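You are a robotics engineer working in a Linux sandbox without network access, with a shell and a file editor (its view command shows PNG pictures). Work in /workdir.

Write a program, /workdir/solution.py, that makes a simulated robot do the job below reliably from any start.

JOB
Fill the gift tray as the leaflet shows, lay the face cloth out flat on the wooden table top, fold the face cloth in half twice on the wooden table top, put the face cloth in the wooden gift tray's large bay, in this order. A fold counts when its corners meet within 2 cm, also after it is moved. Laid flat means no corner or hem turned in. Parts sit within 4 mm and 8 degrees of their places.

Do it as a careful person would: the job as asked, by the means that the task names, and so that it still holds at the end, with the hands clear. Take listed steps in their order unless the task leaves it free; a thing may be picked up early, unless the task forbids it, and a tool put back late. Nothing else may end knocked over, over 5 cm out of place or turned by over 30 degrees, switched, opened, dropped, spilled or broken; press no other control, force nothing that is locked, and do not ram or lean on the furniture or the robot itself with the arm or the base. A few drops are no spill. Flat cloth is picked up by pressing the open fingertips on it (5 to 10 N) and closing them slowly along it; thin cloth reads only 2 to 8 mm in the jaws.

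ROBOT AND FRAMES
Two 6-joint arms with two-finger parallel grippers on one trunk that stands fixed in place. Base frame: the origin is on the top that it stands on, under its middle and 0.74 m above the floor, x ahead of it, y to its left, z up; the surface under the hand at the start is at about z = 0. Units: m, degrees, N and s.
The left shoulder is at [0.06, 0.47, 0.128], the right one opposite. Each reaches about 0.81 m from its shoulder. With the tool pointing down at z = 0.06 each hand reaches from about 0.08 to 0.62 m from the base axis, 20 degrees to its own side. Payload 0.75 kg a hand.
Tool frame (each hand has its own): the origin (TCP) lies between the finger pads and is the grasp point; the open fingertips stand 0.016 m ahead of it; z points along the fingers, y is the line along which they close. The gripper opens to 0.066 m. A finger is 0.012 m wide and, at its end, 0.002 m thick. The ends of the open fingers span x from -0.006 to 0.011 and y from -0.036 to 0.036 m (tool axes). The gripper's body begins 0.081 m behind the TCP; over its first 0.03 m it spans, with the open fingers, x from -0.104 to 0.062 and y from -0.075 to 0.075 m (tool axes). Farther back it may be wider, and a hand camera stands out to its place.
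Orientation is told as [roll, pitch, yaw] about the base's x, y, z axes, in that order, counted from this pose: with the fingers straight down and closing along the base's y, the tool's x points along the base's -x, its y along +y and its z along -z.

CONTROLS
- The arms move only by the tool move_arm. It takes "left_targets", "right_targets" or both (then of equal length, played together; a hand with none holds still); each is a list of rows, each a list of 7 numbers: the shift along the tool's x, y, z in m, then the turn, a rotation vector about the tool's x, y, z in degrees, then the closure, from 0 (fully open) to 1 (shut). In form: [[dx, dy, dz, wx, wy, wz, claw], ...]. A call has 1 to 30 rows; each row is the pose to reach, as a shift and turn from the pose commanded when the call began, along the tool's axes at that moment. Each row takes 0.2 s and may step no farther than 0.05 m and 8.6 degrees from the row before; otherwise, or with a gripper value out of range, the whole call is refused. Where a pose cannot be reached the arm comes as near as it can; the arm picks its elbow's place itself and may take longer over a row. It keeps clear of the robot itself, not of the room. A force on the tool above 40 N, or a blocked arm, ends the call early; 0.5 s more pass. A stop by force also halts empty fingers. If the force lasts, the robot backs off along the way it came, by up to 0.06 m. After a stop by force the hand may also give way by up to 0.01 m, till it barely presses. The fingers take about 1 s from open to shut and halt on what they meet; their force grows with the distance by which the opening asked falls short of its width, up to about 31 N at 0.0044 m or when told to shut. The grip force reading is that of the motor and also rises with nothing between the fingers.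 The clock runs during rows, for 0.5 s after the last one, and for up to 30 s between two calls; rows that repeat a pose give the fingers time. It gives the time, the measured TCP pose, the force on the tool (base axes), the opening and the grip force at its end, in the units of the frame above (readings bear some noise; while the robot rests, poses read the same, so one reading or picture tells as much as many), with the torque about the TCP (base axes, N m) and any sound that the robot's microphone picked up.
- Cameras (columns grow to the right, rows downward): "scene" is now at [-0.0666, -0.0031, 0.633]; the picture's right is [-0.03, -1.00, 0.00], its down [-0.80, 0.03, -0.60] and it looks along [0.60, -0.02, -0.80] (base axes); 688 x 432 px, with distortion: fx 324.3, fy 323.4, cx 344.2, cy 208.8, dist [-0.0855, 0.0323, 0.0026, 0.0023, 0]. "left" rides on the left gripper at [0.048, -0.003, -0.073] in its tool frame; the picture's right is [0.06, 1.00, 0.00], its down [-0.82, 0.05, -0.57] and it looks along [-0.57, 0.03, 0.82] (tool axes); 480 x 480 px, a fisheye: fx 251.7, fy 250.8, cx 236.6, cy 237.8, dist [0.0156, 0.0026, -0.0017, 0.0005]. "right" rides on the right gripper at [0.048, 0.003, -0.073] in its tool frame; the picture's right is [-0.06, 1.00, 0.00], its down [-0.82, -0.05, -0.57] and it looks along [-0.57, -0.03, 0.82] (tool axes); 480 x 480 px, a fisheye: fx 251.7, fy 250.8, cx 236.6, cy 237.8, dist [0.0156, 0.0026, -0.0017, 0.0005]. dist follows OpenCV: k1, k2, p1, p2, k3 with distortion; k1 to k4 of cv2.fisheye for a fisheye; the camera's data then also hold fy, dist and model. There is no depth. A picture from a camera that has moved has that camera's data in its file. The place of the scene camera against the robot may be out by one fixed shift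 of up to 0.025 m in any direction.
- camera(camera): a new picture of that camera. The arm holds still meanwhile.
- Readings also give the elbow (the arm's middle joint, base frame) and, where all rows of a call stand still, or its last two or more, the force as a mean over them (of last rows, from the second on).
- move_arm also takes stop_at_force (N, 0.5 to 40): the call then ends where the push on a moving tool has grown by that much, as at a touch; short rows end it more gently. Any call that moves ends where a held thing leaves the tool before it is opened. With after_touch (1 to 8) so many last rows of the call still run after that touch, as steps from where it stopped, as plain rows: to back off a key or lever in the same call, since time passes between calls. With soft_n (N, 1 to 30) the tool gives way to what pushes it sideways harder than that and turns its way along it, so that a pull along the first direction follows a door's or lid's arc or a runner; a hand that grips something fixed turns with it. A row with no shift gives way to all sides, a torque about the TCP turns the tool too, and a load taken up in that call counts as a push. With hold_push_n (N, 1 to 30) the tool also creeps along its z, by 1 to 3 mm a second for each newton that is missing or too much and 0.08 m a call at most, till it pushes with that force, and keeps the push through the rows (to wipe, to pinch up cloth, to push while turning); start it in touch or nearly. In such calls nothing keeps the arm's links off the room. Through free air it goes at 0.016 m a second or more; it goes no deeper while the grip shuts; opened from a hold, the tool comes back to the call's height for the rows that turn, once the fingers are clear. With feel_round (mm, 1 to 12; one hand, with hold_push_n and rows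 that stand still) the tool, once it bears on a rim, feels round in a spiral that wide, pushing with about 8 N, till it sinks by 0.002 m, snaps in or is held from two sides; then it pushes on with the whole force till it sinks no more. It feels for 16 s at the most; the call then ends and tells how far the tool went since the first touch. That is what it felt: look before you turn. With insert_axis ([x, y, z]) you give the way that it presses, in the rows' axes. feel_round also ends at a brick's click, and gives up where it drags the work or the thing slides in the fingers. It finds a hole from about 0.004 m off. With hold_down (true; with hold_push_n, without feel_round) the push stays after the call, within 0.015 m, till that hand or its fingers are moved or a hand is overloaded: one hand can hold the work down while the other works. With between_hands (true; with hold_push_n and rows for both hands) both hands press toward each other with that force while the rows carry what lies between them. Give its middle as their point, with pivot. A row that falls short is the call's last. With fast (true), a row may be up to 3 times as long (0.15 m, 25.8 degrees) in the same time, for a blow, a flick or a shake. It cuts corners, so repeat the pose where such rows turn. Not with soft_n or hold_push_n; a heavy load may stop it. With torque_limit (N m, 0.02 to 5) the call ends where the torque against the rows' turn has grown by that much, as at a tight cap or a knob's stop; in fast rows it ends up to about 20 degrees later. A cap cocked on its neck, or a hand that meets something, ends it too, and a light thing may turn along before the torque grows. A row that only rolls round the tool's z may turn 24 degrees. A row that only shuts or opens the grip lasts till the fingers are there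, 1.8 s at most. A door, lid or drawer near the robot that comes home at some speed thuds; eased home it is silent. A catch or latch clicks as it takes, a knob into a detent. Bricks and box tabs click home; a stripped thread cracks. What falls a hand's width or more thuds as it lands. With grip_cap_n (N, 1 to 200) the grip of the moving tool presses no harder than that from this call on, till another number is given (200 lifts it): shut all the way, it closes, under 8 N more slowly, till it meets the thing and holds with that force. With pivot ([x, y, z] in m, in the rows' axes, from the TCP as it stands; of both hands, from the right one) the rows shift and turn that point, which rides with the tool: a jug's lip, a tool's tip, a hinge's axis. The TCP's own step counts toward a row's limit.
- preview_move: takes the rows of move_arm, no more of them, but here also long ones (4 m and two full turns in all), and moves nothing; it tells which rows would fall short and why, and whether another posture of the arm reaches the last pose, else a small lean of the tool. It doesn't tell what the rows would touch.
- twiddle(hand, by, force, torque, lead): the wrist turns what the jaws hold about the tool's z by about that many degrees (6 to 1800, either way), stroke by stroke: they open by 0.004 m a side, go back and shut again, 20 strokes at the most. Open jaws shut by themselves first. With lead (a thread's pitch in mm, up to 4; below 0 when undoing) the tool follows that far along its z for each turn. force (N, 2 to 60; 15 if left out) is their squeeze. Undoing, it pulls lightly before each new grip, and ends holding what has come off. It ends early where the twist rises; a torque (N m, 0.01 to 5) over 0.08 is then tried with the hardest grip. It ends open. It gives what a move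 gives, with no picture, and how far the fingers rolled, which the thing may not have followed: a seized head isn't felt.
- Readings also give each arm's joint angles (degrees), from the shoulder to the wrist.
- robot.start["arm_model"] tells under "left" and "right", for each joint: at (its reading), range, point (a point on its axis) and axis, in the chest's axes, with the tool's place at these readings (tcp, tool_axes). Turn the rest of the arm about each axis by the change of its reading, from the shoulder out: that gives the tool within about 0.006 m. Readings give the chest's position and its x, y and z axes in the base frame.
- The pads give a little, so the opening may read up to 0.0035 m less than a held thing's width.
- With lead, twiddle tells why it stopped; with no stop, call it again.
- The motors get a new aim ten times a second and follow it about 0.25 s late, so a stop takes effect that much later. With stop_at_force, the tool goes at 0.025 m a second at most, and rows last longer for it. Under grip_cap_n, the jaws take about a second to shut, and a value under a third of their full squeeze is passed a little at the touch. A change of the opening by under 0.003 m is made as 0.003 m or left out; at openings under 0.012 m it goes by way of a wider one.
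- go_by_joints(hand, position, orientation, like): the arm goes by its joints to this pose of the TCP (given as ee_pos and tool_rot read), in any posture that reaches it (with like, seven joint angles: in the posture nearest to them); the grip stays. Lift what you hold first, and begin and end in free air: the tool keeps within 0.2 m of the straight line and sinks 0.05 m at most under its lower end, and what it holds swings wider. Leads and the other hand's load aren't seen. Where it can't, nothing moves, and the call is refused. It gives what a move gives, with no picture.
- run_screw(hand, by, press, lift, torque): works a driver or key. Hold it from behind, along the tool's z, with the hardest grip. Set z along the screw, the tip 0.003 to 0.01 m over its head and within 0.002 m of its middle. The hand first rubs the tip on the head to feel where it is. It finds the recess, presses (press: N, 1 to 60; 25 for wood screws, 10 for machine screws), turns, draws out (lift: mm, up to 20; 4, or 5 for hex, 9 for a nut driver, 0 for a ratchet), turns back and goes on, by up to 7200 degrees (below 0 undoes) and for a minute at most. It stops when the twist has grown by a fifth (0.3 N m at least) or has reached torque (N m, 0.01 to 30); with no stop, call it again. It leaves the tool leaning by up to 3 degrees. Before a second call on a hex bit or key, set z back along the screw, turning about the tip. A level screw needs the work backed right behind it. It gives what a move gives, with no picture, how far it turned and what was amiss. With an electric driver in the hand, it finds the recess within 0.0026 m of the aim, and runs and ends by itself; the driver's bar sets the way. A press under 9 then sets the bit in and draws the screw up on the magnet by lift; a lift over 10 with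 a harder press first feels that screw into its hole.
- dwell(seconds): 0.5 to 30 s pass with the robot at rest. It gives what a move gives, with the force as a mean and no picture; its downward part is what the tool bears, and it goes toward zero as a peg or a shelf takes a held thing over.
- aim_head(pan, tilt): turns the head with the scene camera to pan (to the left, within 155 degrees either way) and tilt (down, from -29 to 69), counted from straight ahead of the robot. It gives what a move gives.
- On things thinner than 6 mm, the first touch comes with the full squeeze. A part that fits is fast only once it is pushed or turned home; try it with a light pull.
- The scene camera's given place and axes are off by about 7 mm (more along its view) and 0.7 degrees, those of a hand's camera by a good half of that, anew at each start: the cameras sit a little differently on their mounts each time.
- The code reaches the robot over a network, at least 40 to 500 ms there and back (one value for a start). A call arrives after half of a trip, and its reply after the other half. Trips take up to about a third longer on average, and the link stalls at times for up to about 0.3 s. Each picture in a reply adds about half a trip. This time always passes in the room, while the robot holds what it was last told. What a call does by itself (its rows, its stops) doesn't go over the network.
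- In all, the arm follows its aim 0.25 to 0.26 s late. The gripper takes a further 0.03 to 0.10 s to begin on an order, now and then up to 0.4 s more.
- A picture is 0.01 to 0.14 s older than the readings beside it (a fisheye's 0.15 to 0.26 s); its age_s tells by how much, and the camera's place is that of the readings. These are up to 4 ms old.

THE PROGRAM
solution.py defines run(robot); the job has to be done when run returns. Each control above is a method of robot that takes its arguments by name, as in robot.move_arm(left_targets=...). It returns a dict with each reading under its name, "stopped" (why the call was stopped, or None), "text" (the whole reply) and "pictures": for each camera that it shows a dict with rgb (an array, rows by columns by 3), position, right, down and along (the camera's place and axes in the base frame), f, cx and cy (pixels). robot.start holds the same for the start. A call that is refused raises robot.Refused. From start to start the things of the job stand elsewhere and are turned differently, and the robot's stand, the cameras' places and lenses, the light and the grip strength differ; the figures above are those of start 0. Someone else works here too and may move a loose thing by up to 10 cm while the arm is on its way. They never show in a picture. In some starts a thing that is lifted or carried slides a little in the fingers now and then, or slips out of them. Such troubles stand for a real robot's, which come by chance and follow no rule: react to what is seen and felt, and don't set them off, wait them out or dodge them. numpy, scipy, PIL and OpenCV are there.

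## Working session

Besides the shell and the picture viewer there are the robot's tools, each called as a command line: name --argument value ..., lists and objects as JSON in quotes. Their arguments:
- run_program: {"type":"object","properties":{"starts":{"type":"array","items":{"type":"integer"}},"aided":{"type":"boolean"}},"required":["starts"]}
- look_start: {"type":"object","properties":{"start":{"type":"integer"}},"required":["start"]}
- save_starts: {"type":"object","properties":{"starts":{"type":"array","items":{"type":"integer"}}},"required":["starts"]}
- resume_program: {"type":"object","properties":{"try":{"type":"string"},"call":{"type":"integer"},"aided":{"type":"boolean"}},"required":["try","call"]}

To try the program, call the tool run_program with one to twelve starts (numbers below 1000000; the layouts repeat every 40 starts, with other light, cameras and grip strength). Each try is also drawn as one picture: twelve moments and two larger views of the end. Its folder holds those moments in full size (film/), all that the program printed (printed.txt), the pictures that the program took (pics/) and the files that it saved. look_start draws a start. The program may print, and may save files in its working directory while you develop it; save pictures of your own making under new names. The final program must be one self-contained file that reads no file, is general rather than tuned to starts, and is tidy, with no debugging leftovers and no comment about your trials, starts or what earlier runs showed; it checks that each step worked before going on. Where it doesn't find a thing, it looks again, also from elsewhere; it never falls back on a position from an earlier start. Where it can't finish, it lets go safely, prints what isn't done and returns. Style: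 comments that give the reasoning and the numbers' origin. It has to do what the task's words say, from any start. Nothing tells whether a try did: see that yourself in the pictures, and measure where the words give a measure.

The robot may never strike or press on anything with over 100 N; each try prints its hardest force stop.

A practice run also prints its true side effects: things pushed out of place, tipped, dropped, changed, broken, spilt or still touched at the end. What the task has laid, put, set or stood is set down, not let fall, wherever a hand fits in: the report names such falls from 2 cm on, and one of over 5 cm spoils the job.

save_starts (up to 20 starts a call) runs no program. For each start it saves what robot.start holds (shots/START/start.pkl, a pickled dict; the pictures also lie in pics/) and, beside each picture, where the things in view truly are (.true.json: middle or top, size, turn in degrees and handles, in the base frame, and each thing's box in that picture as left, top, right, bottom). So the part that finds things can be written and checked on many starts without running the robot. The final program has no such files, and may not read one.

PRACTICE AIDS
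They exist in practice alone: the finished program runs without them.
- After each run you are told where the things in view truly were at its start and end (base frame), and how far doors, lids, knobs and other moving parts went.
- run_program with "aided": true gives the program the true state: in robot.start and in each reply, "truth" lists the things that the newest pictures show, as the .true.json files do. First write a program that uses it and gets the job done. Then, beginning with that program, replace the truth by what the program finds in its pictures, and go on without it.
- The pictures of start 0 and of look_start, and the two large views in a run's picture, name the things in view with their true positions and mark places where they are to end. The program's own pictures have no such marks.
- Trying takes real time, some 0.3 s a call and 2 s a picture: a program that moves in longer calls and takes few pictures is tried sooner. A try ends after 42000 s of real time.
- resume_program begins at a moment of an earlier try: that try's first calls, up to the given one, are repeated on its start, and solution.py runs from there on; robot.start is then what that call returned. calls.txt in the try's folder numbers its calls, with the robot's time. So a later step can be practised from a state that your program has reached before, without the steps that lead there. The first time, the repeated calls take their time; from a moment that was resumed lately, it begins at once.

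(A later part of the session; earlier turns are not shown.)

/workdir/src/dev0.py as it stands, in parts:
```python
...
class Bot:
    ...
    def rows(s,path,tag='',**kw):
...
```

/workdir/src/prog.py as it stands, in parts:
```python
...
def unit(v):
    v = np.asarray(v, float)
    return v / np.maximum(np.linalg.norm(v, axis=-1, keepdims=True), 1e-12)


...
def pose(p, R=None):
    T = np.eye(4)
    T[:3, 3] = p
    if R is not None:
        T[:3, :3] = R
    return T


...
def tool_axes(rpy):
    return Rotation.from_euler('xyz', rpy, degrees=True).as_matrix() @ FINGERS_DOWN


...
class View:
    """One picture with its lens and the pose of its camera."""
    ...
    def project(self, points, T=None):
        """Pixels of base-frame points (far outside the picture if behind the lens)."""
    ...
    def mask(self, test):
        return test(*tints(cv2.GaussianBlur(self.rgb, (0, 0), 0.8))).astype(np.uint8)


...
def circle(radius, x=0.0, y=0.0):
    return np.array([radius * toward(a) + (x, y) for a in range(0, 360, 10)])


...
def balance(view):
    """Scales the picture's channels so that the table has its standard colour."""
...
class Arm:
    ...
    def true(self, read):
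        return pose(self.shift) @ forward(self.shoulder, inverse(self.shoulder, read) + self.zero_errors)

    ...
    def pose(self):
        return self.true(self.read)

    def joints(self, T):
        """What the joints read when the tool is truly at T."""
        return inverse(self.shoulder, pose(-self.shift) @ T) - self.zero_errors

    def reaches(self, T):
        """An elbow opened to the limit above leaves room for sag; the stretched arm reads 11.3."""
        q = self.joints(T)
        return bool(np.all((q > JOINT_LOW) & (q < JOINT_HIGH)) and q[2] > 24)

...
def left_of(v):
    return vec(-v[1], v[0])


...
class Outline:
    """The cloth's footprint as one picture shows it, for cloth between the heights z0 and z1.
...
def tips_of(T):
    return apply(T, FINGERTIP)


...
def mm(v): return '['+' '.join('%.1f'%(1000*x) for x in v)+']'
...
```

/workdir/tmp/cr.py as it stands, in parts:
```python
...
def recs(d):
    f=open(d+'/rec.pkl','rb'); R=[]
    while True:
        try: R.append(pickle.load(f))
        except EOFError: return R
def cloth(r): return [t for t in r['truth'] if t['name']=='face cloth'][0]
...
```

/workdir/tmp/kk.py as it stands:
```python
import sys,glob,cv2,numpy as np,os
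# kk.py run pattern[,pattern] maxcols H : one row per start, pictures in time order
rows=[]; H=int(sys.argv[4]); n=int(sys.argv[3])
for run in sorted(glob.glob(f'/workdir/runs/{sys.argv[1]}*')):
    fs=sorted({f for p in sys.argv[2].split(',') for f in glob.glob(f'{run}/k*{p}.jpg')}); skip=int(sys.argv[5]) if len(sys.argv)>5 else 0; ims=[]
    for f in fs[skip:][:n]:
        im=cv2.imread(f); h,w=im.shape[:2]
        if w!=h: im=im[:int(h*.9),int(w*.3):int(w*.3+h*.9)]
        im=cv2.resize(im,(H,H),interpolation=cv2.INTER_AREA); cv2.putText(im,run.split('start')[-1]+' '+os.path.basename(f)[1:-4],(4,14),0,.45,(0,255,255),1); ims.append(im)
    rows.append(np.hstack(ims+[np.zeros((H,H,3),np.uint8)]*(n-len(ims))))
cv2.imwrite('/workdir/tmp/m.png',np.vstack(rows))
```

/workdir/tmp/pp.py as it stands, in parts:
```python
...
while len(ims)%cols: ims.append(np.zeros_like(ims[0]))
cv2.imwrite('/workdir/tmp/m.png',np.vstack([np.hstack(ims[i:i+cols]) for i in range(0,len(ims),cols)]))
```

```bash
cd /workdir; cat > tmp/cr2.py <<'E'
import sys; sys.path.insert(0,'/workdir/tmp')
from cr import *
out=[]; ims=[]
for d in sorted(glob.glob('/workdir/runs/038_*')+glob.glob('/workdir/runs/064_*')):
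    if not glob.glob(d+'/cp_step1.pkl'): continue
    RR=recs(d); n,(body,f,c)=pickle.load(open(d+'/cp_step1.pkl','rb')); r=RR[n][2]; v=View(r['pictures']['scene']); v.T=body.scene_pose; v=balance(v)
    o=Outline(v,0,0.012); C=np.array(cloth(r)['own_corners'])[:,:2]; y=unit(C[3]-C[0]); x=-left_of(y)
    P=(o.points-C[0])@np.array([x,y]).T; dep=[np.median(P[(P[:,0]>0.12)&(abs(P[:,1]-s)<0.012),0]) for s in (0.04,0.15,0.26)]
    n0,(b0,f0,c0)=pickle.load(open(d+'/cp_step0.pkl','rb')); F=np.array(cloth(RR[n0][2])['own_corners'])[:,:2]
    sides=[np.linalg.norm(F[i]-F[(i+1)%4]) for i in (0,2)]
    k=max(i for i in range(n0,n) if RR[i][0]=='camera' and RR[i][1]['camera']=='scene'); Ld=np.array(cloth(RR[k][2])['own_corners']); 
    tips=[tips_of(a.true(pose(RR[k][2].get(a.side+'_ee_pos',RR[k-1][2][a.side+'_ee_pos']),tool_axes(RR[k-1][2][a.side+'_tool_rot']))))[:2] for a in (body.right,body.left)]
    row=[(C[1]-C[0])@x,(C[2]-C[3])@x,*dep,*sides,(tips[0]-Ld[0,:2])@x,(tips[1]-Ld[3,:2])@x,(Ld[1,:2]-tips[0])@x,(Ld[1,:2]-tips[0])@y,Ld[1,2],(Ld[2,:2]-tips[1])@x,(Ld[2,:2]-tips[1])@y,Ld[2,2]]; out.append(row); print(d[-11:],(np.array(row)*1000).round().astype(int))
print(np.corrcoef(np.array(out).T)[:2].round(2))
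E
echo "f1R f1L | depth R M L | side R L | tips-corner R L | c1-tip x y z | c2-tip x y z"; python3 tmp/cr2.py
```

```text
f1R f1L | depth R M L | side R L | tips-corner R L | c1-tip x y z | c2-tip x y z
/038_start1 [ 12   2 150 146 147 290 298  31  31   4 -19  24   7  20  13]
038_start12 [  0   3 139 142 142 292 300  22  27  13 -19  14  14  23  14]
/038_start2 [-13   1 141 143 146 298 296  25  33   9 -20  11   5  22  13]
038_start20 [ -3   4 142 145 145 295 299  28  31   6 -21  14   7  22  14]
038_start25 [ -8   2 142 143 147 289 298  26  33  -1 -19  24   6  19  13]
/038_start3 [  2   3 149 147 146 295 295  37  34  -6 -25  35   4  21  13]
038_start33 [  5   3 148 147 148 291 298  33  32   5 -22  10   5  22  15]
038_start36 [ -2   4 137 139 140 297 299  27  26   9 -23  14  15  21  14]
/038_start4 [  4   6 148 148 148 292 298  35  33   8 -18  18   7  22  13]
/038_start7 [ -8   1 142 145 148 297 300  22  33   8 -14  19   2  21  14]
/064_start1 [ -2  -6 147 146 143 287 296  32  27   5 -25  14  -1  21  17]
064_start17 [-13   0 139 142 144 293 298  28  31   6 -18  11   8  19  13]
064_start22 [ -3   7 141 142 143 285 295  29  32  11 -21  16   8  16  14]
064_start31 [ -2   1 141 142 142 290 291  27  27   6 -25  14  10  22  12]
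064_start35 [  0   4 144 144 144 297 293  29  29   4 -19  25   5  23  11]
/064_start5 [  9   4 141 139 141 288 300  19  26  11 -17  25  13  22  14]
/064_start8 [-10   3 137 141 146 291 298  24  33  -1 -15  24   7  25  15]
[[ 1.    0.26  0.6   0.22 -0.09 -0.31  0.06  0.26 -0.32  0.08 -0.21  0.32
   0.22  0.06 -0.03]
 [ 0.26  1.   -0.17 -0.14 -0.02  0.09  0.08 -0.    0.15  0.18  0.25  0.22
   0.52 -0.02 -0.46]]
```

```bash
cd /workdir; cat > tmp/zz.py <<'E'
import sys; sys.path.insert(0,'/workdir/tmp')
from cr import *
# zz.py H run... : fold 1, right hand's and head's pictures
H=int(sys.argv[1]); rows=[]
for run in sys.argv[2:]:
    d='/workdir/runs/'+run; RR=recs(d); n0,(body,f,c)=pickle.load(open(d+'/cp_step0.pkl','rb')); n=pickle.load(open(d+'/cp_step1.pkl','rb'))[0]; ims=[]
    for i in range(n0,n+1):
        if RR[i][0]!='camera' or RR[i][1]['camera']=='left': continue
        name=RR[i][1]['camera']; p=RR[i][2]['pictures'][name]; im=np.asarray(p['rgb'],np.uint8)[:,:,::-1].copy()
        if name=='scene':
            v=View(p); v.T=body.scene_pose; C=np.array(cloth(RR[i][2])['own_corners']); u=v.project(C); x,y=(u[0]+(-10,-22)).astype(int); r=48; k=H/(2*r)
            im=cv2.resize(im[y-r:y+r,x-r:x+r],(H,H),interpolation=cv2.INTER_CUBIC)
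            for j in (0,1): cv2.circle(im,tuple(((u[j]+.5-(x-r,y-r))*k).astype(int).tolist()),3,[(0,255,0),(0,0,255)][j],-1)
        else: im=cv2.resize(im,(H,H),interpolation=cv2.INTER_AREA)
        cv2.putText(im,'%s %d'%(run,i),(4,16),0,.5,(0,255,255),1); ims.append(im)
    rows.append(np.hstack(ims[:5]))
cv2.imwrite('/workdir/tmp/m.png',np.vstack(rows))
E
python3 tmp/zz.py 340 064_start5 038_start1 064_start17 038_start2; for r in 064_start5 038_start1 064_start17 038_start2; do echo $r; sed -n '/REL step0/,/REL step1/p' runs/$r/log.txt | grep -E "see right|landed right|pinched right|fold1 held|laid1" | cut -c1-170 | sed 's/REL //; s/\], \[/|/g; s/, /,/g'; done
```

```text
064_start5
 89 141.2   see right area 0.0085 c1[-5.6 2.5] | true [[169,-211,3|457,-210,3|464,91,3|164,85,3]] 1.0
 95 149.3 landed right [4.2 3.4 3.7] [0.9,0.2,11.8]
 96 158.0 pinched right w 0.0048 [439.9 -179.0 3.6] 10.6
102 164.0   see right area 0.0090 c0[-5.7 -0.9] | true [[178,-212,3|286,-188,90|287,94,77|179,88,3]] 0.57
106 169.6 fold1 held [-23.3 32.6] end err [-0.7 0.0 -0.6]
106 169.6 fold1 held [25.5 29.8] end err [0.1 1.3 0.4]
107 169.6 laid1 [[4,-300,0|34,-280,22|39,9,11]] [179.0 88.0 3.0] max 311 top 0.028 0.5
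038_start1
111 164.5   see right area 0.0092 c1[2.0 3.0] | true [[158,-213,5|448,-219,3|459,82,3|161,81,3]] 1.0
118 172.2 landed right [3.4 1.9 3.3] [-0.3,0.2,14.6]
119 181.2 pinched right w 0.0047 [436.8 -188.3 3.2] 11.7
125 186.7   see right area 0.0089 c0[3.4 2.3] | true [[167,-213,4|272,-194,93|280,88,83|180,85,3]] 0.54
129 191.4 fold1 held [-24.6 29.1] end err [-0.5 -0.3 -0.5]
129 191.4 fold1 held [24.0 31.0] end err [-0.5 -0.5 -0.2]
130 191.4 laid1 [[-9,-300,0|26,-282,21|38,5,10]] [179.0 86.0 3.0] max 309 top 0.027 0.5
064_start17
 82 115.9   see right area 0.0085 c1[-0.9 0.6] | true [[162,-210,3|455,-213,3|459,87,3|161,87,3]] 1.0
 89 123.2 landed right [2.5 1.2 3.5] [0.8,-0.4,11.2]
 91 129.1 pinched right w 0.0052 [443.8 -183.9 3.4] 10.1
 97 134.5   see right area 0.0081 c0[-0.4 -1.4] | true [[178,-215,3|277,-189,82|283,94,85|178,86,3]] 0.54
101 138.8 fold1 held [-23.6 31.1] end err [-0.5 -0.8 -1.0]
101 138.8 fold1 held [23.2 31.5] end err [-0.4 1.2 -0.1]
102 138.8 laid1 [[2,-302,0|36,-282,8|39,9,10]] [179.0 83.0 3.0] max 313 top 0.026 0.48
038_start2
113 187.8   see right area 0.0089 c1[2.3 3.5] | true [[156,-202,4|454,-218,3|460,84,3|164,89,3]] 1.0
119 196.1 landed right [5.3 2.5 4.5] [-2.4,-2.4,11.9]
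120 199.8 pinched right w 0.0051 [446.3 -187.3 4.0] 10.8
126 206.0   see right area 0.0087 c0[2.5 0.9] | true [[176,-213,3|280,-187,78|284,93,85|176,87,3]] 0.54
130 211.8 fold1 held [-25.0 32.6] end err [-0.7 -0.1 -0.5]
130 211.8 fold1 held [24.6 28.8] end err [0.6 -0.9 -1.2]
131 211.8 laid1 [[7,-302,0|41,-281,8|38,10,10]] [176.0 84.0 3.0] max 314 top 0.024 0.47
```

View /workdir/tmp/m.png

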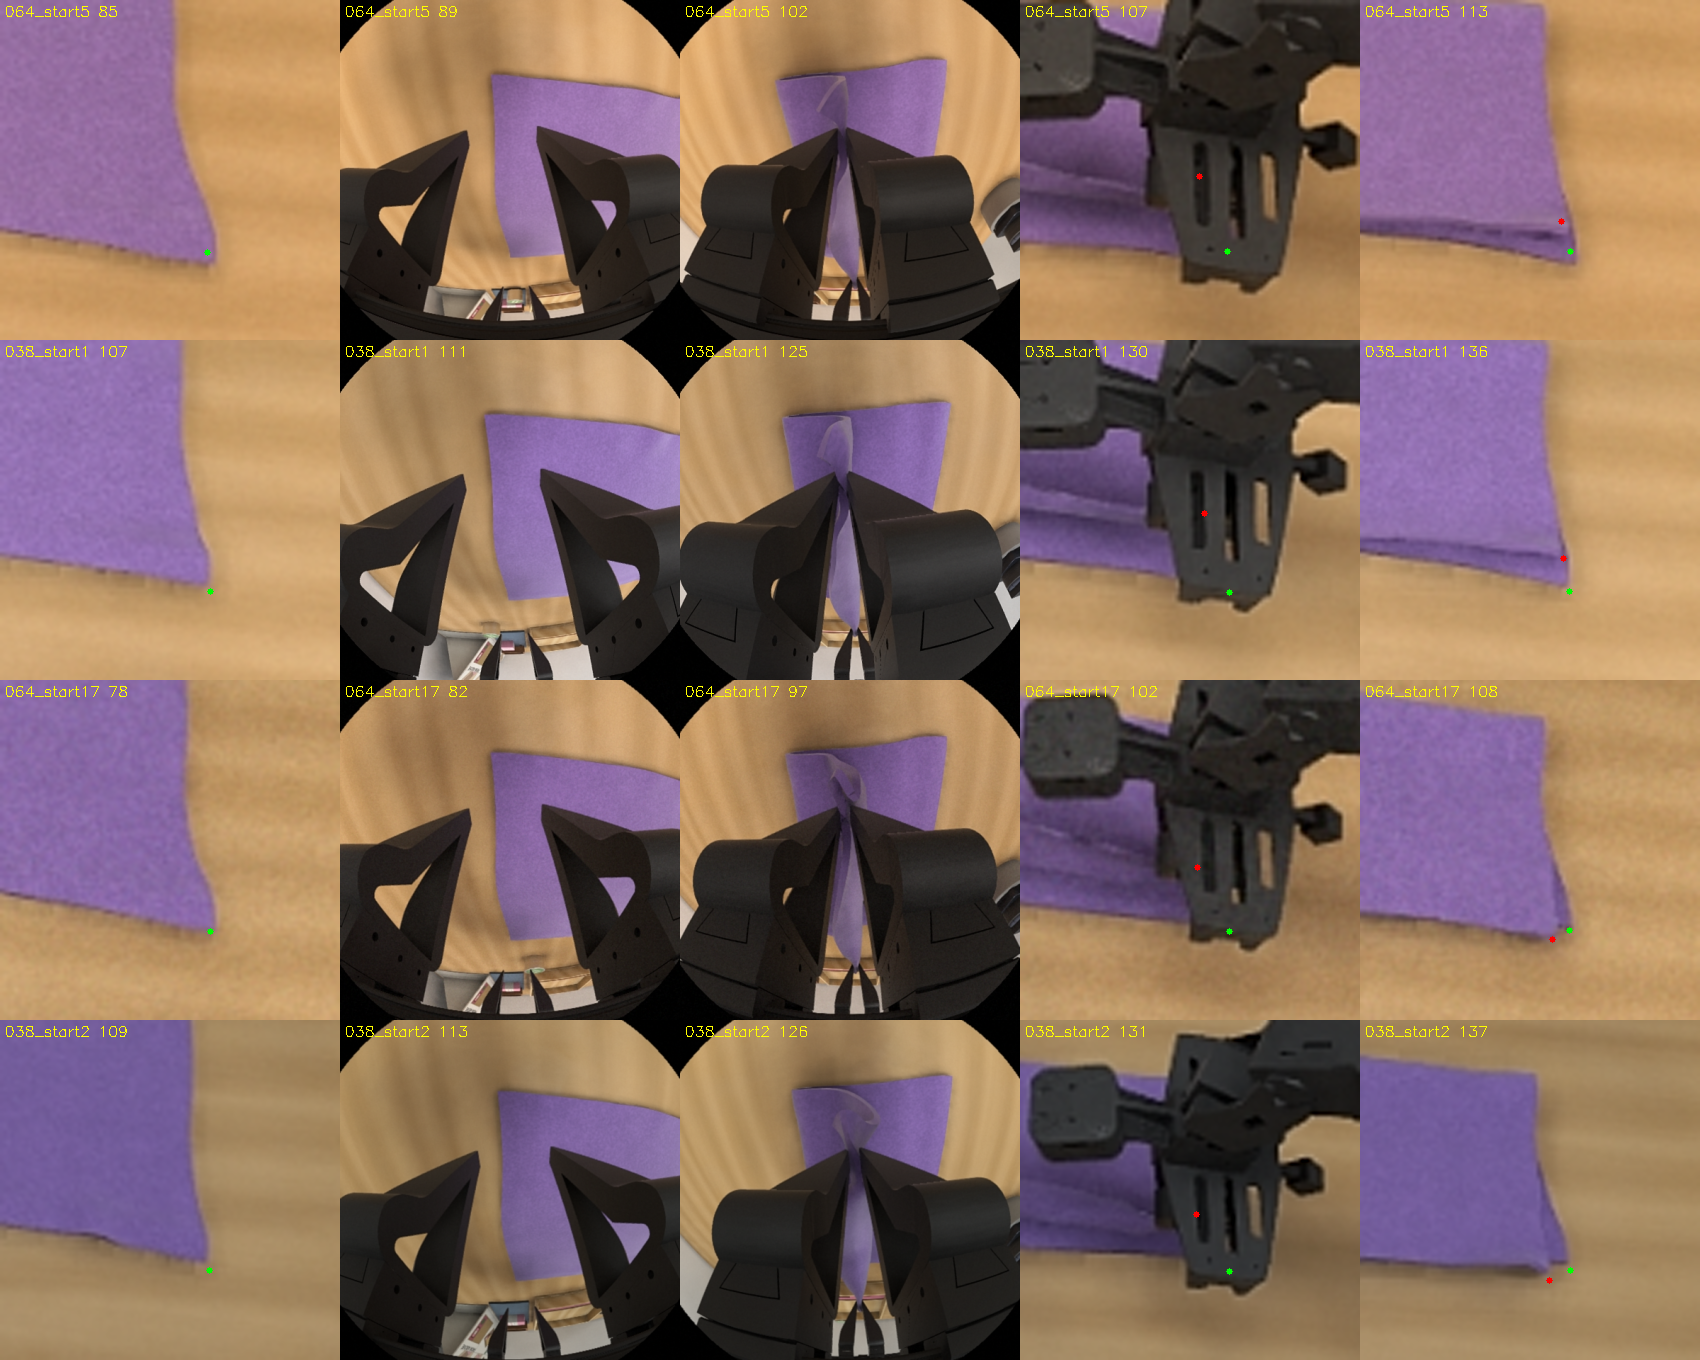

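```bash
cd /workdir; cat > tmp/cr3.py <<'E'
import sys; sys.path.insert(0,'/workdir/tmp')
from cr import *
out=[]
for d in sorted(sum([glob.glob('/workdir/runs/%s_*'%r) for r in sys.argv[1:]],[])):
    if not glob.glob(d+'/cp_step1.pkl'): continue
    RR=recs(d); n=pickle.load(open(d+'/cp_step1.pkl','rb'))[0]; n0,(body,f,c0)=pickle.load(open(d+'/cp_step0.pkl','rb'))
    CC=lambda i:np.array(cloth(RR[i][2])['own_corners'])
    C=CC(n)[:,:2]; y=unit(C[3]-C[0]); x=-left_of(y)
    hp=[i for i in range(n0,n) if 'hold_push_n' in RR[i][1]]; a,b=hp[0],hp[-1]
    def inner(i,arm):
        r=RR[i][2]; return tips_of(arm.true(pose(r[arm.side+'_ee_pos'],tool_axes(r[arm.side+'_tool_rot']))))[:2]@x-r[arm.side+'_grip_width']/2
    k=max(i for i in range(n0,n) if RR[i][0]=='camera' and RR[i][1]['camera']=='scene')
    row=[(C[1]-C[0])@x,(C[2]-C[3])@x]
    for arm,nr,fr in ((body.right,0,1),(body.left,3,2)):
        row+=[CC(a)[fr,:2]@x-inner(a,arm),(inner(b,arm)-inner(a,arm))-(CC(b)[nr]-CC(a)[nr])[:2]@x,CC(b)[fr,:2]@x-inner(b,arm),CC(b)[fr,2],(CC(k)[nr]-CC(k-6)[nr])[:2]@x,(CC(n)[nr]-CC(k)[nr])[:2]@x]
    out.append(row); print(d[-11:],' '.join('%4.0f'%(1000*v) for v in row))
print(' '*11,' '.join('%4.1f'%v for v in np.corrcoef(np.array(out).T)[0])); print(' '*11,' '.join('%4.1f'%v for v in np.corrcoef(np.array(out).T)[1]))
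E
echo "            f1R  f1L | R: hem slip corner-x z driftlay driftrel | L: ..."; python3 tmp/cr3.py 038 064
```

```text
            f1R  f1L | R: hem slip corner-x z driftlay driftrel | L: ...
/038_start1   12    2   30    5    9   10    3   -4   30   -1    9    3   -1    0
038_start12    0    3   39    2   15    5   -0   -1   38    0   17    4    0   -2
/038_start2  -13    1   25   -0   10    3    7    1   32    2    7    5   -0    2
038_start20   -3    4   31    0    9    7    3   -3   34   -3    9    3   -1   -1
038_start25   -8    2   29    6    7    5    5    1   31    0    9    3    5   -2
/038_start3    2    3   30    3    0   29   -0    0   29    2    6    3    2   -1
038_start33    5    3   33    7    7    3    0    1   33   -1    7    5    1   -4
038_start36   -2    4   36   -2   13    7    1    1   40   -3   19    3   -0   -3
/038_start4    4    6   31    4   12    8   -4    2   32   -1   10    3   -1   -1
/038_start7   -8    1   31   -0   10   13    9   -5   30   -2    6    4    3   -2
/064_start1   -2   -6   31   10    8    6    2   -4   26    1    2   11    3   -1
064_start17  -13    0   34    4    8    3    3    1   34    1   12    4    1   -1
064_start22   -3    7   35   12   13   11    0    4   37    3   12    5    1   -1
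064_start31   -2    1   34    5    9   16   -0    1   36    5   12    4    1   -2
064_start35   -0    4   32   -0   10   18    3    1   33    6    9    3    2   -2
/064_start5    9    4   37    6   17    9    5   -6   41   -1   15    3    0    1
/064_start8  -10    3   31    4   12   13    5    1   32   -1   13    5    1    0
             1.0  0.3  0.3  0.3  0.1  0.2 -0.5 -0.3  0.2 -0.1  0.1 -0.2 -0.4 -0.1
             0.3  1.0  0.3 -0.2  0.3  0.2 -0.3  0.4  0.6 -0.1  0.5 -0.8 -0.4 -0.1
```

```bash
cd /workdir; for d in runs/064_start{1,8,17,31,35}; do echo == $d; sed -n '/REL step2/,/REL stowed/p' $d/log.txt | grep -E "REL (hang|laid)|landed|pinched|bay" | cut -c11-150| sed 's/REL //; s/\], \[/|/g; s/, /,/g'; done; grep -B8 -A3 "TROUBLE" runs/064_start35/log.txt | cut -c1-220;  grep -B5 -A2 "TROUBLE" runs/064_start8/log.txt | cut -c1-220; python3 tmp/kk.py '064_start[138]' stowed 1 300; python3 - <<'E'
import cv2,glob,numpy as np
fs=sorted(glob.glob('/workdir/runs/064_*/k*stowed.jpg')); ims=[]
for f in fs:
    im=cv2.imread(f)[250:900,180:900]; im=cv2.resize(im,(400,361),interpolation=cv2.INTER_AREA); cv2.putText(im,f.split('/')[-2],(4,14),0,.5,(0,255,255),1); ims.append(im)
ims.append(ims[0]*0); cv2.imwrite('/workdir/tmp/m.png',np.vstack([np.hstack(ims[:4]),np.hstack(ims[4:8])]))
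E
```

```text
== runs/064_start1
landed left [0.7 -1.9 9.1] [3.1,-5.0,14.0]
pinched left w 0.0173 [278.0 21.5 9.6] 10.4
hang [[-52,9,45|-46,12,30|-31,28,23]] [230.0 549.0 75.0] max 53 top 0.248 0.11
laid [[31,-7,24|20,-3,17|14,7,20]] [238.0 574.0 9.0] max 32 top 0.068 0.25
  bay [317.2 488.4] tips [345.8 510.9 18.8] w 0.0119
== runs/064_start8
landed left [1.0 -2.1 8.5] [3.2,-3.1,13.7]
pinched left w 0.0190 [291.0 15.5 8.1] 10.3
hang [[-39,1,42|-33,8,22|-6,7,10]] [213.0 518.0 98.0] max 39 top 0.256 0.12
laid [[25,-2,22|9,7,16|2,7,11]] [252.0 524.0 10.0] max 25 top 0.07 0.25
  bay [320.9 431.4] tips [350.5 455.4 20.6] w 0.0134
== runs/064_start17
landed left [0.2 -1.0 7.9] [2.0,-3.5,11.3]
pinched left w 0.0196 [294.8 15.3 8.1] 9.8
hang [[-41,19,38|-24,27,26|-15,14,7]] [206.0 567.0 90.0] max 45 top 0.254 0.11
laid [[15,8,24|4,14,23|0,11,10]] [245.0 582.0 9.0] max 17 top 0.073 0.24
  bay [309.0 502.3] tips [337.2 526.6 19.2] w 0.0140
== runs/064_start31
landed left [2.5 -3.7 9.6] [2.8,-4.2,13.9]
pinched left w 0.0168 [282.9 13.7 10.2] 10.9
hang [[-41,15,31|-30,18,22|-11,10,7]] [208.0 561.0 94.0] max 44 top 0.249 0.13
laid [[2,0,23|10,11,14|3,8,6]] [244.0 566.0 9.0] max 15 top 0.065 0.24
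  bay [307.2 486.2] tips [333.9 506.1 19.5] w 0.0133
== runs/064_start35
landed left [-0.2 -0.7 9.1] [2.9,-3.0,12.9]
pinched left w 0.0195 [293.0 34.6 7.9] 10.9
hang [[-70,32,49|-63,40,46|-37,42,27]] [225.0 374.0 88.0] max 77 top 0.252 0.14
laid [[20,4,21|17,10,17|7,13,14]] [250.0 411.0 12.0] max 20 top 0.073 0.24
  bay [311.5 326.3] tips [337.4 351.2 21.5] w 0.0138
 69 101.9 REL hung [[8, -274, -4], [26, -226, -289], [51, 26, -243]] [483.0 72.0 302.0] max 303 top 0.335 0.11
 70 103.9    l 6 aim [392.4 69.1 253.6] err [2.0 -4.0 -7.1](0.3 0.0 -0.2) w 0.0048 
 70 103.9    r 6 aim [392.4 -189.1 253.6] err [3.3 2.8 -2.2](-0.1 0.2 0.0) w 0.0030 
 71 103.9 REL trail [[6, -276, 10], [106, -244, -214], [107, 12, -206]] [395.0 73.0 217.0] max 305 top 0.249 0.32
 72 107.4    l 13 aim [200.0 61.5 32.0] err [1.8 4.3 6.7](-1.0 -0.6 0.0) w 0.0045 
 72 107.4    r 13 aim [200.0 -181.5 32.0] err [-0.6 -1.9 3.3](0.4 -0.4 -0.2) w 0.0027 
 73 109.0    l 3 aim [191.5 60.9 21.3] err [1.5 -0.6 2.3](0.1 0.4 0.3) w 0.0045 stopped in row 3 (right hand): the held thing left the tool; the commanded pose is now the measured one
 73 109.0    r 3 aim [193.8 -179.6 20.8] err [3.8 1.9 1.8](0.3 -0.1 -0.7) w 0.0000 stopped in row 3 (right hand): the held thing left the tool; the commanded pose is now the measured one
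 73 109.0 TROUBLE the face cloth was not held
 74 109.9    l 1 aim [191.5 60.9 21.3] err [1.0 -1.8 1.3](-0.2 -0.2 0.1) w 0.0045 
 76 112.5    l 3 aim [191.5 60.9 81.3] err [1.8 -4.5 -2.7](-0.5 -0.3 0.0) w 0.0483 
 76 112.5    r 3 aim [193.8 -179.6 80.8] err [0.7 2.0 -0.3](0.5 -0.3 -0.3) w 0.0477 
 44  70.2    r 3 aim [291.0 -294.7 20.0] err [0.1 0.6 0.1](-0.0 0.0 0.1) w 0.0476 
 45  72.1 landed right [0.4 0.9 3.6] [0.1, 0.0, 10.7]
 46  75.8 pinched right w 0.0000 [291.1 -290.9 3.5] 8.9
 47  77.3    r rejoin aim [293.1 -293.1 31.5] err [-1.3 -0.7 -2.6](-0.1 0.4 0.1) w 0.0000 stopped (right hand): the held thing left the tool; the commanded pose is now the measured one
 48  77.3   see pinched0 area 0.0253 c3[0.2 -4.1] c0[0.4 -4.1] | true [[262, -538, 3], [545, -552, 23], [304, -388, 9], [263, -255, 3]] 0.66
 48  77.3 TROUBLE the face cloth was not held
 50  81.0    l 3 aim [310.5 600.7 299.7] err [-0.4 -0.1 1.4](0.2 -0.1 -0.1) w 0.0480 
 50  81.0    r 3 aim [291.8 -293.9 88.8] err [1.3 0.3 1.4](0.2 -0.6 -0.6) w 0.0475 
```

View /workdir/tmp/m.png

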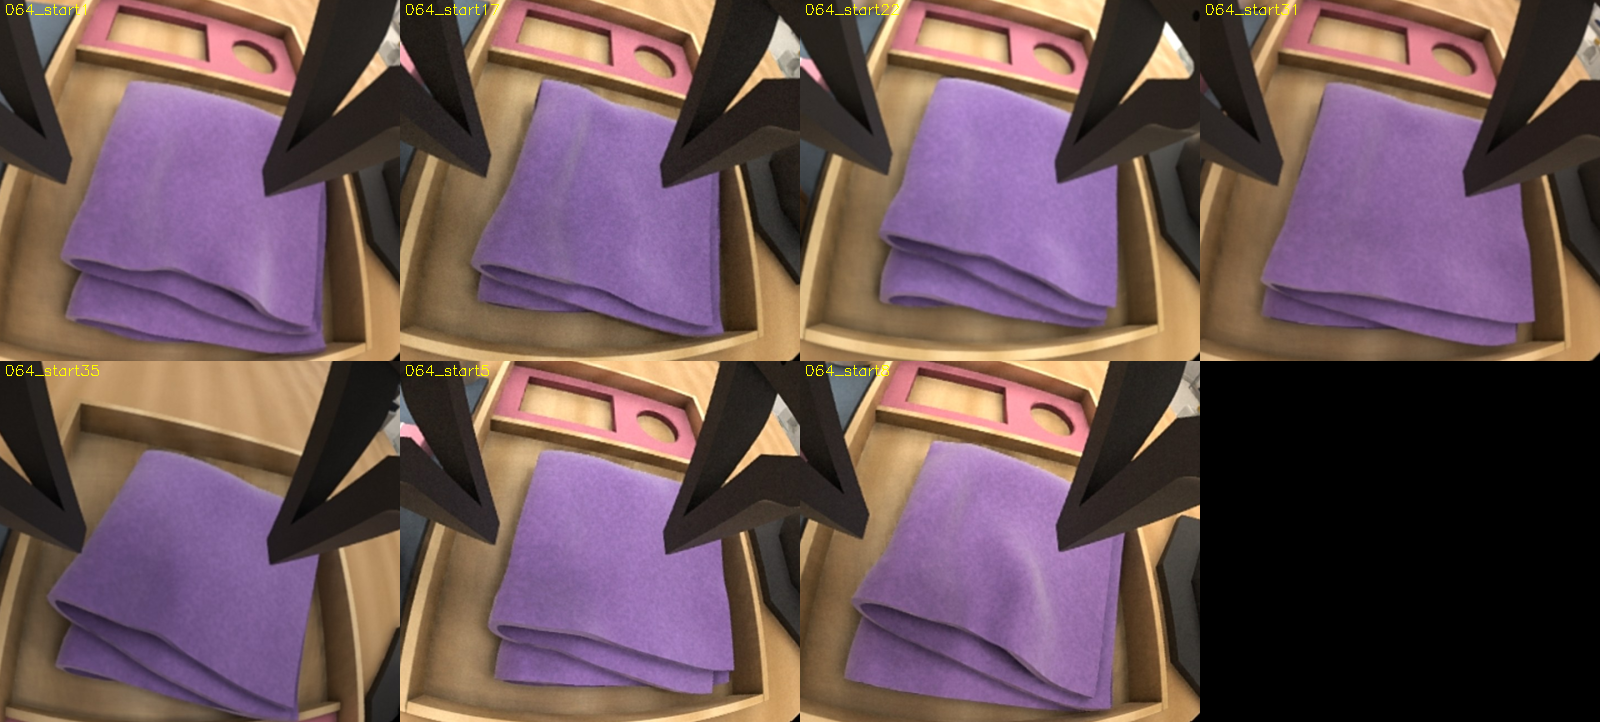

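```bash
cd /workdir; python3 - <<'E'
import sys; sys.path.insert(0,'/workdir/tmp')
from cr import *
ims=[]
for d in sorted(glob.glob('/workdir/runs/038_*')):
    RR=recs(d); n=pickle.load(open(d+'/cp_step2.pkl','rb'))[0]
    i=[i for i in range(n,len(RR)) if RR[i][0]=='camera' and RR[i][1]['camera']=='left'][0]
    p=RR[i][2]['pictures']['left']; im=np.asarray(p['rgb'],np.uint8)[::-1,::-1,::-1].copy()
    v=RR[n][2]['pictures']['scene']; m=cv2.morphologyEx(balance(View(v)).mask(is_purple),cv2.MORPH_OPEN,np.ones((3,3))); ys,xs=np.nonzero(m); x,y=int(np.median(xs)),int(np.median(ys)); r=55
    im=cv2.resize(np.asarray(v['rgb'],np.uint8)[y-r:y+r,x-r:x+r,::-1],(300,300),interpolation=cv2.INTER_CUBIC)
    cv2.putText(im,d.split('/')[-1],(4,14),0,.5,(0,255,255),1); ims.append(im)
cv2.imwrite('/workdir/tmp/m.png',np.vstack([np.hstack(ims[:5]),np.hstack(ims[5:10])]))
E
grep -E "flatten|REL|see over|rectangle" runs/064_start10/log.txt | head -12 | cut -c1-200
python3 - <<'E'
import sys,pickle; sys.path.insert(0,'/workdir/src')
from prog import *
for k in range(40):
    s=pickle.load(open('/workdir/shots/%d/start.pkl'%k,'rb')); o=[]
    for side in ('left','right'):
        a=Arm(side,s); q=a.joints(a.read); o.append('%s q2 %3.0f rot %s %s'%(mm(a.read[:3,3]),q[2],np.round(s[side+'_tool_rot']).astype(int),'' if a.reaches(a.read) else 'OUT'))
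    if k<4 or 'OUT' in ''.join(o) or abs(s['left_ee_pos'][1])<0.25 or abs(s['right_ee_pos'][1])<0.25 or min(s['left_ee_pos'][2],s['right_ee_pos'][2])<0.17: print(k,' | '.join(o))
E
```

```text
 39  52.6   see over area 0.0532 c3[11.4 1.2] | true [[394, -416, 8], [544, -531, 24], [332, -331, 8], [318, -191, 3]] 0.62
 39  52.6 flatten 1 0 0.0532 []
 55  77.8   see over area 0.0580 c3[10.4 0.7] c0[10.7 -0.8] | true [[156, -206, 3], [426, -288, 23], [235, -67, 9], [230, 67, 3]] 0.67
 55  77.8 flatten 2 1 0.0580 [284.1]
 70 100.6 REL hung [[3, -270, -5], [-5, -263, -254], [18, 26, -244]] [469.0 69.0 301.0] max 296 top 0.333 0.14
 72 102.7 REL trail [[6, -276, 7], [48, -288, -221], [52, 12, -221]] [385.0 71.0 224.0] max 300 top 0.255 0.23
 81 116.9   see over area 0.0843 c1[9.2 4.3] c2[7.1 3.2] c3[12.5 2.9] c0[8.5 -6.5] | true [[110, -199, 4], [393, -237, 3], [445, 60, 3], [148, 84, 3]] 1.0
 81 116.9 flatten 4 4 0.0843 [295.4 285.0 292.6 300.1]
 82 116.9   see over area 0.0843 c1[9.3 4.1] c2[7.1 3.3] c3[12.5 2.7] c0[8.9 -5.4] | true [[110, -199, 4], [393, -237, 3], [445, 60, 3], [148, 84, 3]] 1.0
 82 116.9   rectangle [290.6 284.8 296.1 290.8] stray [5.2 10.1 8.0 11.4] [170.1 98.6] 81
 82 116.9 REL step0 [[-38, -283, 1], [245, -321, 0], [297, -24, 0]] [148.0 84.0 3.0] max 423 top 0.013 1.0
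 88 122.5   see over area 0.0843 c1[9.2 4.2] c2[7.2 3.2] c3[12.4 2.9] c0[8.6 -6.1] | true [[110, -199, 4], [393, -237, 3], [445, 60, 3], [148, 84, 3]] 1.0
0 [413.9 400.3 270.2] q2  80 rot [0 1 0]  | [395.0 -470.8 202.4] q2  99 rot [0 1 0] 
1 [365.1 369.8 263.4] q2  91 rot [0 1 0]  | [287.8 -13.4 212.6] q2  40 rot [-1  0  0] 
2 [287.1 206.2 285.2] q2  80 rot [1 1 0]  | [281.7 -62.3 247.0] q2  53 rot [-1  0  0] 
3 [336.1 307.1 310.3] q2  80 rot [0 1 0]  | [288.7 1.3 212.9] q2  28 rot [-1  0  0] 
4 [270.8 227.6 326.3] q2  75 rot [0 1 0]  | [348.9 -50.0 212.5] q2  40 rot [-1  1  0] 
6 [397.6 340.6 246.2] q2  85 rot [0 1 0]  | [288.5 -13.2 211.9] q2  40 rot [-1  1  0] 
7 [342.5 376.1 296.6] q2  88 rot [0 1 0]  | [351.5 -36.4 212.1] q2  30 rot [-1  1  0] 
8 [337.2 246.6 267.9] q2  82 rot [0 1 0]  | [344.0 -77.1 233.8] q2  47 rot [-1  1  0] 
9 [413.5 359.7 214.2] q2  89 rot [0 1 0]  | [288.7 -6.4 212.7] q2  35 rot [-1  0  0] 
10 [334.7 328.4 299.0] q2  85 rot [0 1 0]  | [289.2 0.5 216.7] q2  29 rot [0 0 0] 
11 [309.3 282.1 319.2] q2  79 rot [0 1 0]  | [289.2 -0.2 212.4] q2  30 rot [-1  0  0] 
12 [443.6 388.0 213.8] q2  84 rot [0 1 0]  | [288.4 -6.9 212.5] q2  35 rot [-1  0  0] 
14 [330.0 256.5 276.1] q2  83 rot [1 1 0]  | [352.8 -26.5 212.8] q2  14 rot [-1  0  0] OUT
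15 [372.7 410.4 290.7] q2  85 rot [0 1 0]  | [288.3 -12.3 212.5] q2  39 rot [-1  0  0] 
16 [334.4 367.6 238.4] q2 101 rot [0 1 0]  | [288.8 -8.4 212.5] q2  36 rot [-1  0  0] 
18 [348.4 393.3 261.4] q2  96 rot [0 1 0]  | [350.8 -37.7 212.9] q2  32 rot [-1  0  0] 
19 [270.3 229.1 315.2] q2  79 rot [1 0 0]  | [351.5 -31.4 212.7] q2  25 rot [-1  1  0] 
21 [313.6 276.5 275.4] q2  89 rot [0 1 0]  | [346.1 -66.0 212.6] q2  49 rot [-1  1  0] 
22 [405.6 332.7 259.4] q2  80 rot [0 1 0]  | [288.2 -19.7 212.9] q2  43 rot [-1  0  0] 
23 [278.1 218.4 312.2] q2  77 rot [0 1 0]  | [288.1 -12.3 212.4] q2  39 rot [-1  0  0] 
24 [270.4 228.6 307.0] q2  81 rot [1 0 0]  | [288.3 -7.7 212.9] q2  36 rot [-1  0  0] 
25 [379.5 292.7 258.9] q2  82 rot [0 1 0]  | [342.9 -80.5 212.4] q2  55 rot [-1  1  0] 
26 [278.3 219.1 302.3] q2  79 rot [1 0 0]  | [351.7 -29.1 212.4] q2  21 rot [-1  1  0] OUT
27 [369.1 394.0 257.8] q2  92 rot [0 1 0]  | [288.1 -12.0 212.5] q2  39 rot [-1  0  0] 
28 [277.8 312.3 304.8] q2  91 rot [0 1 0]  | [352.0 -26.3 212.5] q2  17 rot [-1  0  0] OUT
29 [346.8 295.2 292.5] q2  81 rot [0 1 0]  | [288.6 -2.4 213.0] q2  32 rot [-1  0  0] 
30 [306.8 284.2 295.1] q2  86 rot [0 1 0]  | [288.9 4.4 212.1] q2  25 rot [-1  0  0] 
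32 [316.2 274.7 313.4] q2  79 rot [0 1 0]  | [288.3 -11.2 211.9] q2  38 rot [-1  0  0] 
33 [317.6 153.7 268.1] q2  68 rot [1 0 0]  | [342.9 -82.4 213.1] q2  56 rot [-1  1  0] 
34 [342.3 300.4 237.4] q2  94 rot [0 1 0]  | [288.8 2.1 212.5] q2  27 rot [-1  0  0] 
35 [405.8 413.5 239.2] q2  89 rot [0 1 0]  | [288.7 -0.0 213.6] q2  29 rot [-1  0  0] 
36 [325.9 308.3 246.6] q2  96 rot [0 1 0]  | [288.0 -16.3 212.7] q2  42 rot [-1  0  0] 
37 [335.5 383.4 335.3] q2  80 rot [0 1 0]  | [288.1 -15.0 212.3] q2  41 rot [-1  0  0] 
38 [388.5 414.6 288.6] q2  82 rot [0 1 0]  | [288.8 0.8 212.8] q2  29 rot [-1  0  0] 
39 [381.0 385.5 285.7] q2  83 rot [0 1 0]  | [288.7 4.6 213.0] q2  25 rot [-1  0  0] 
```

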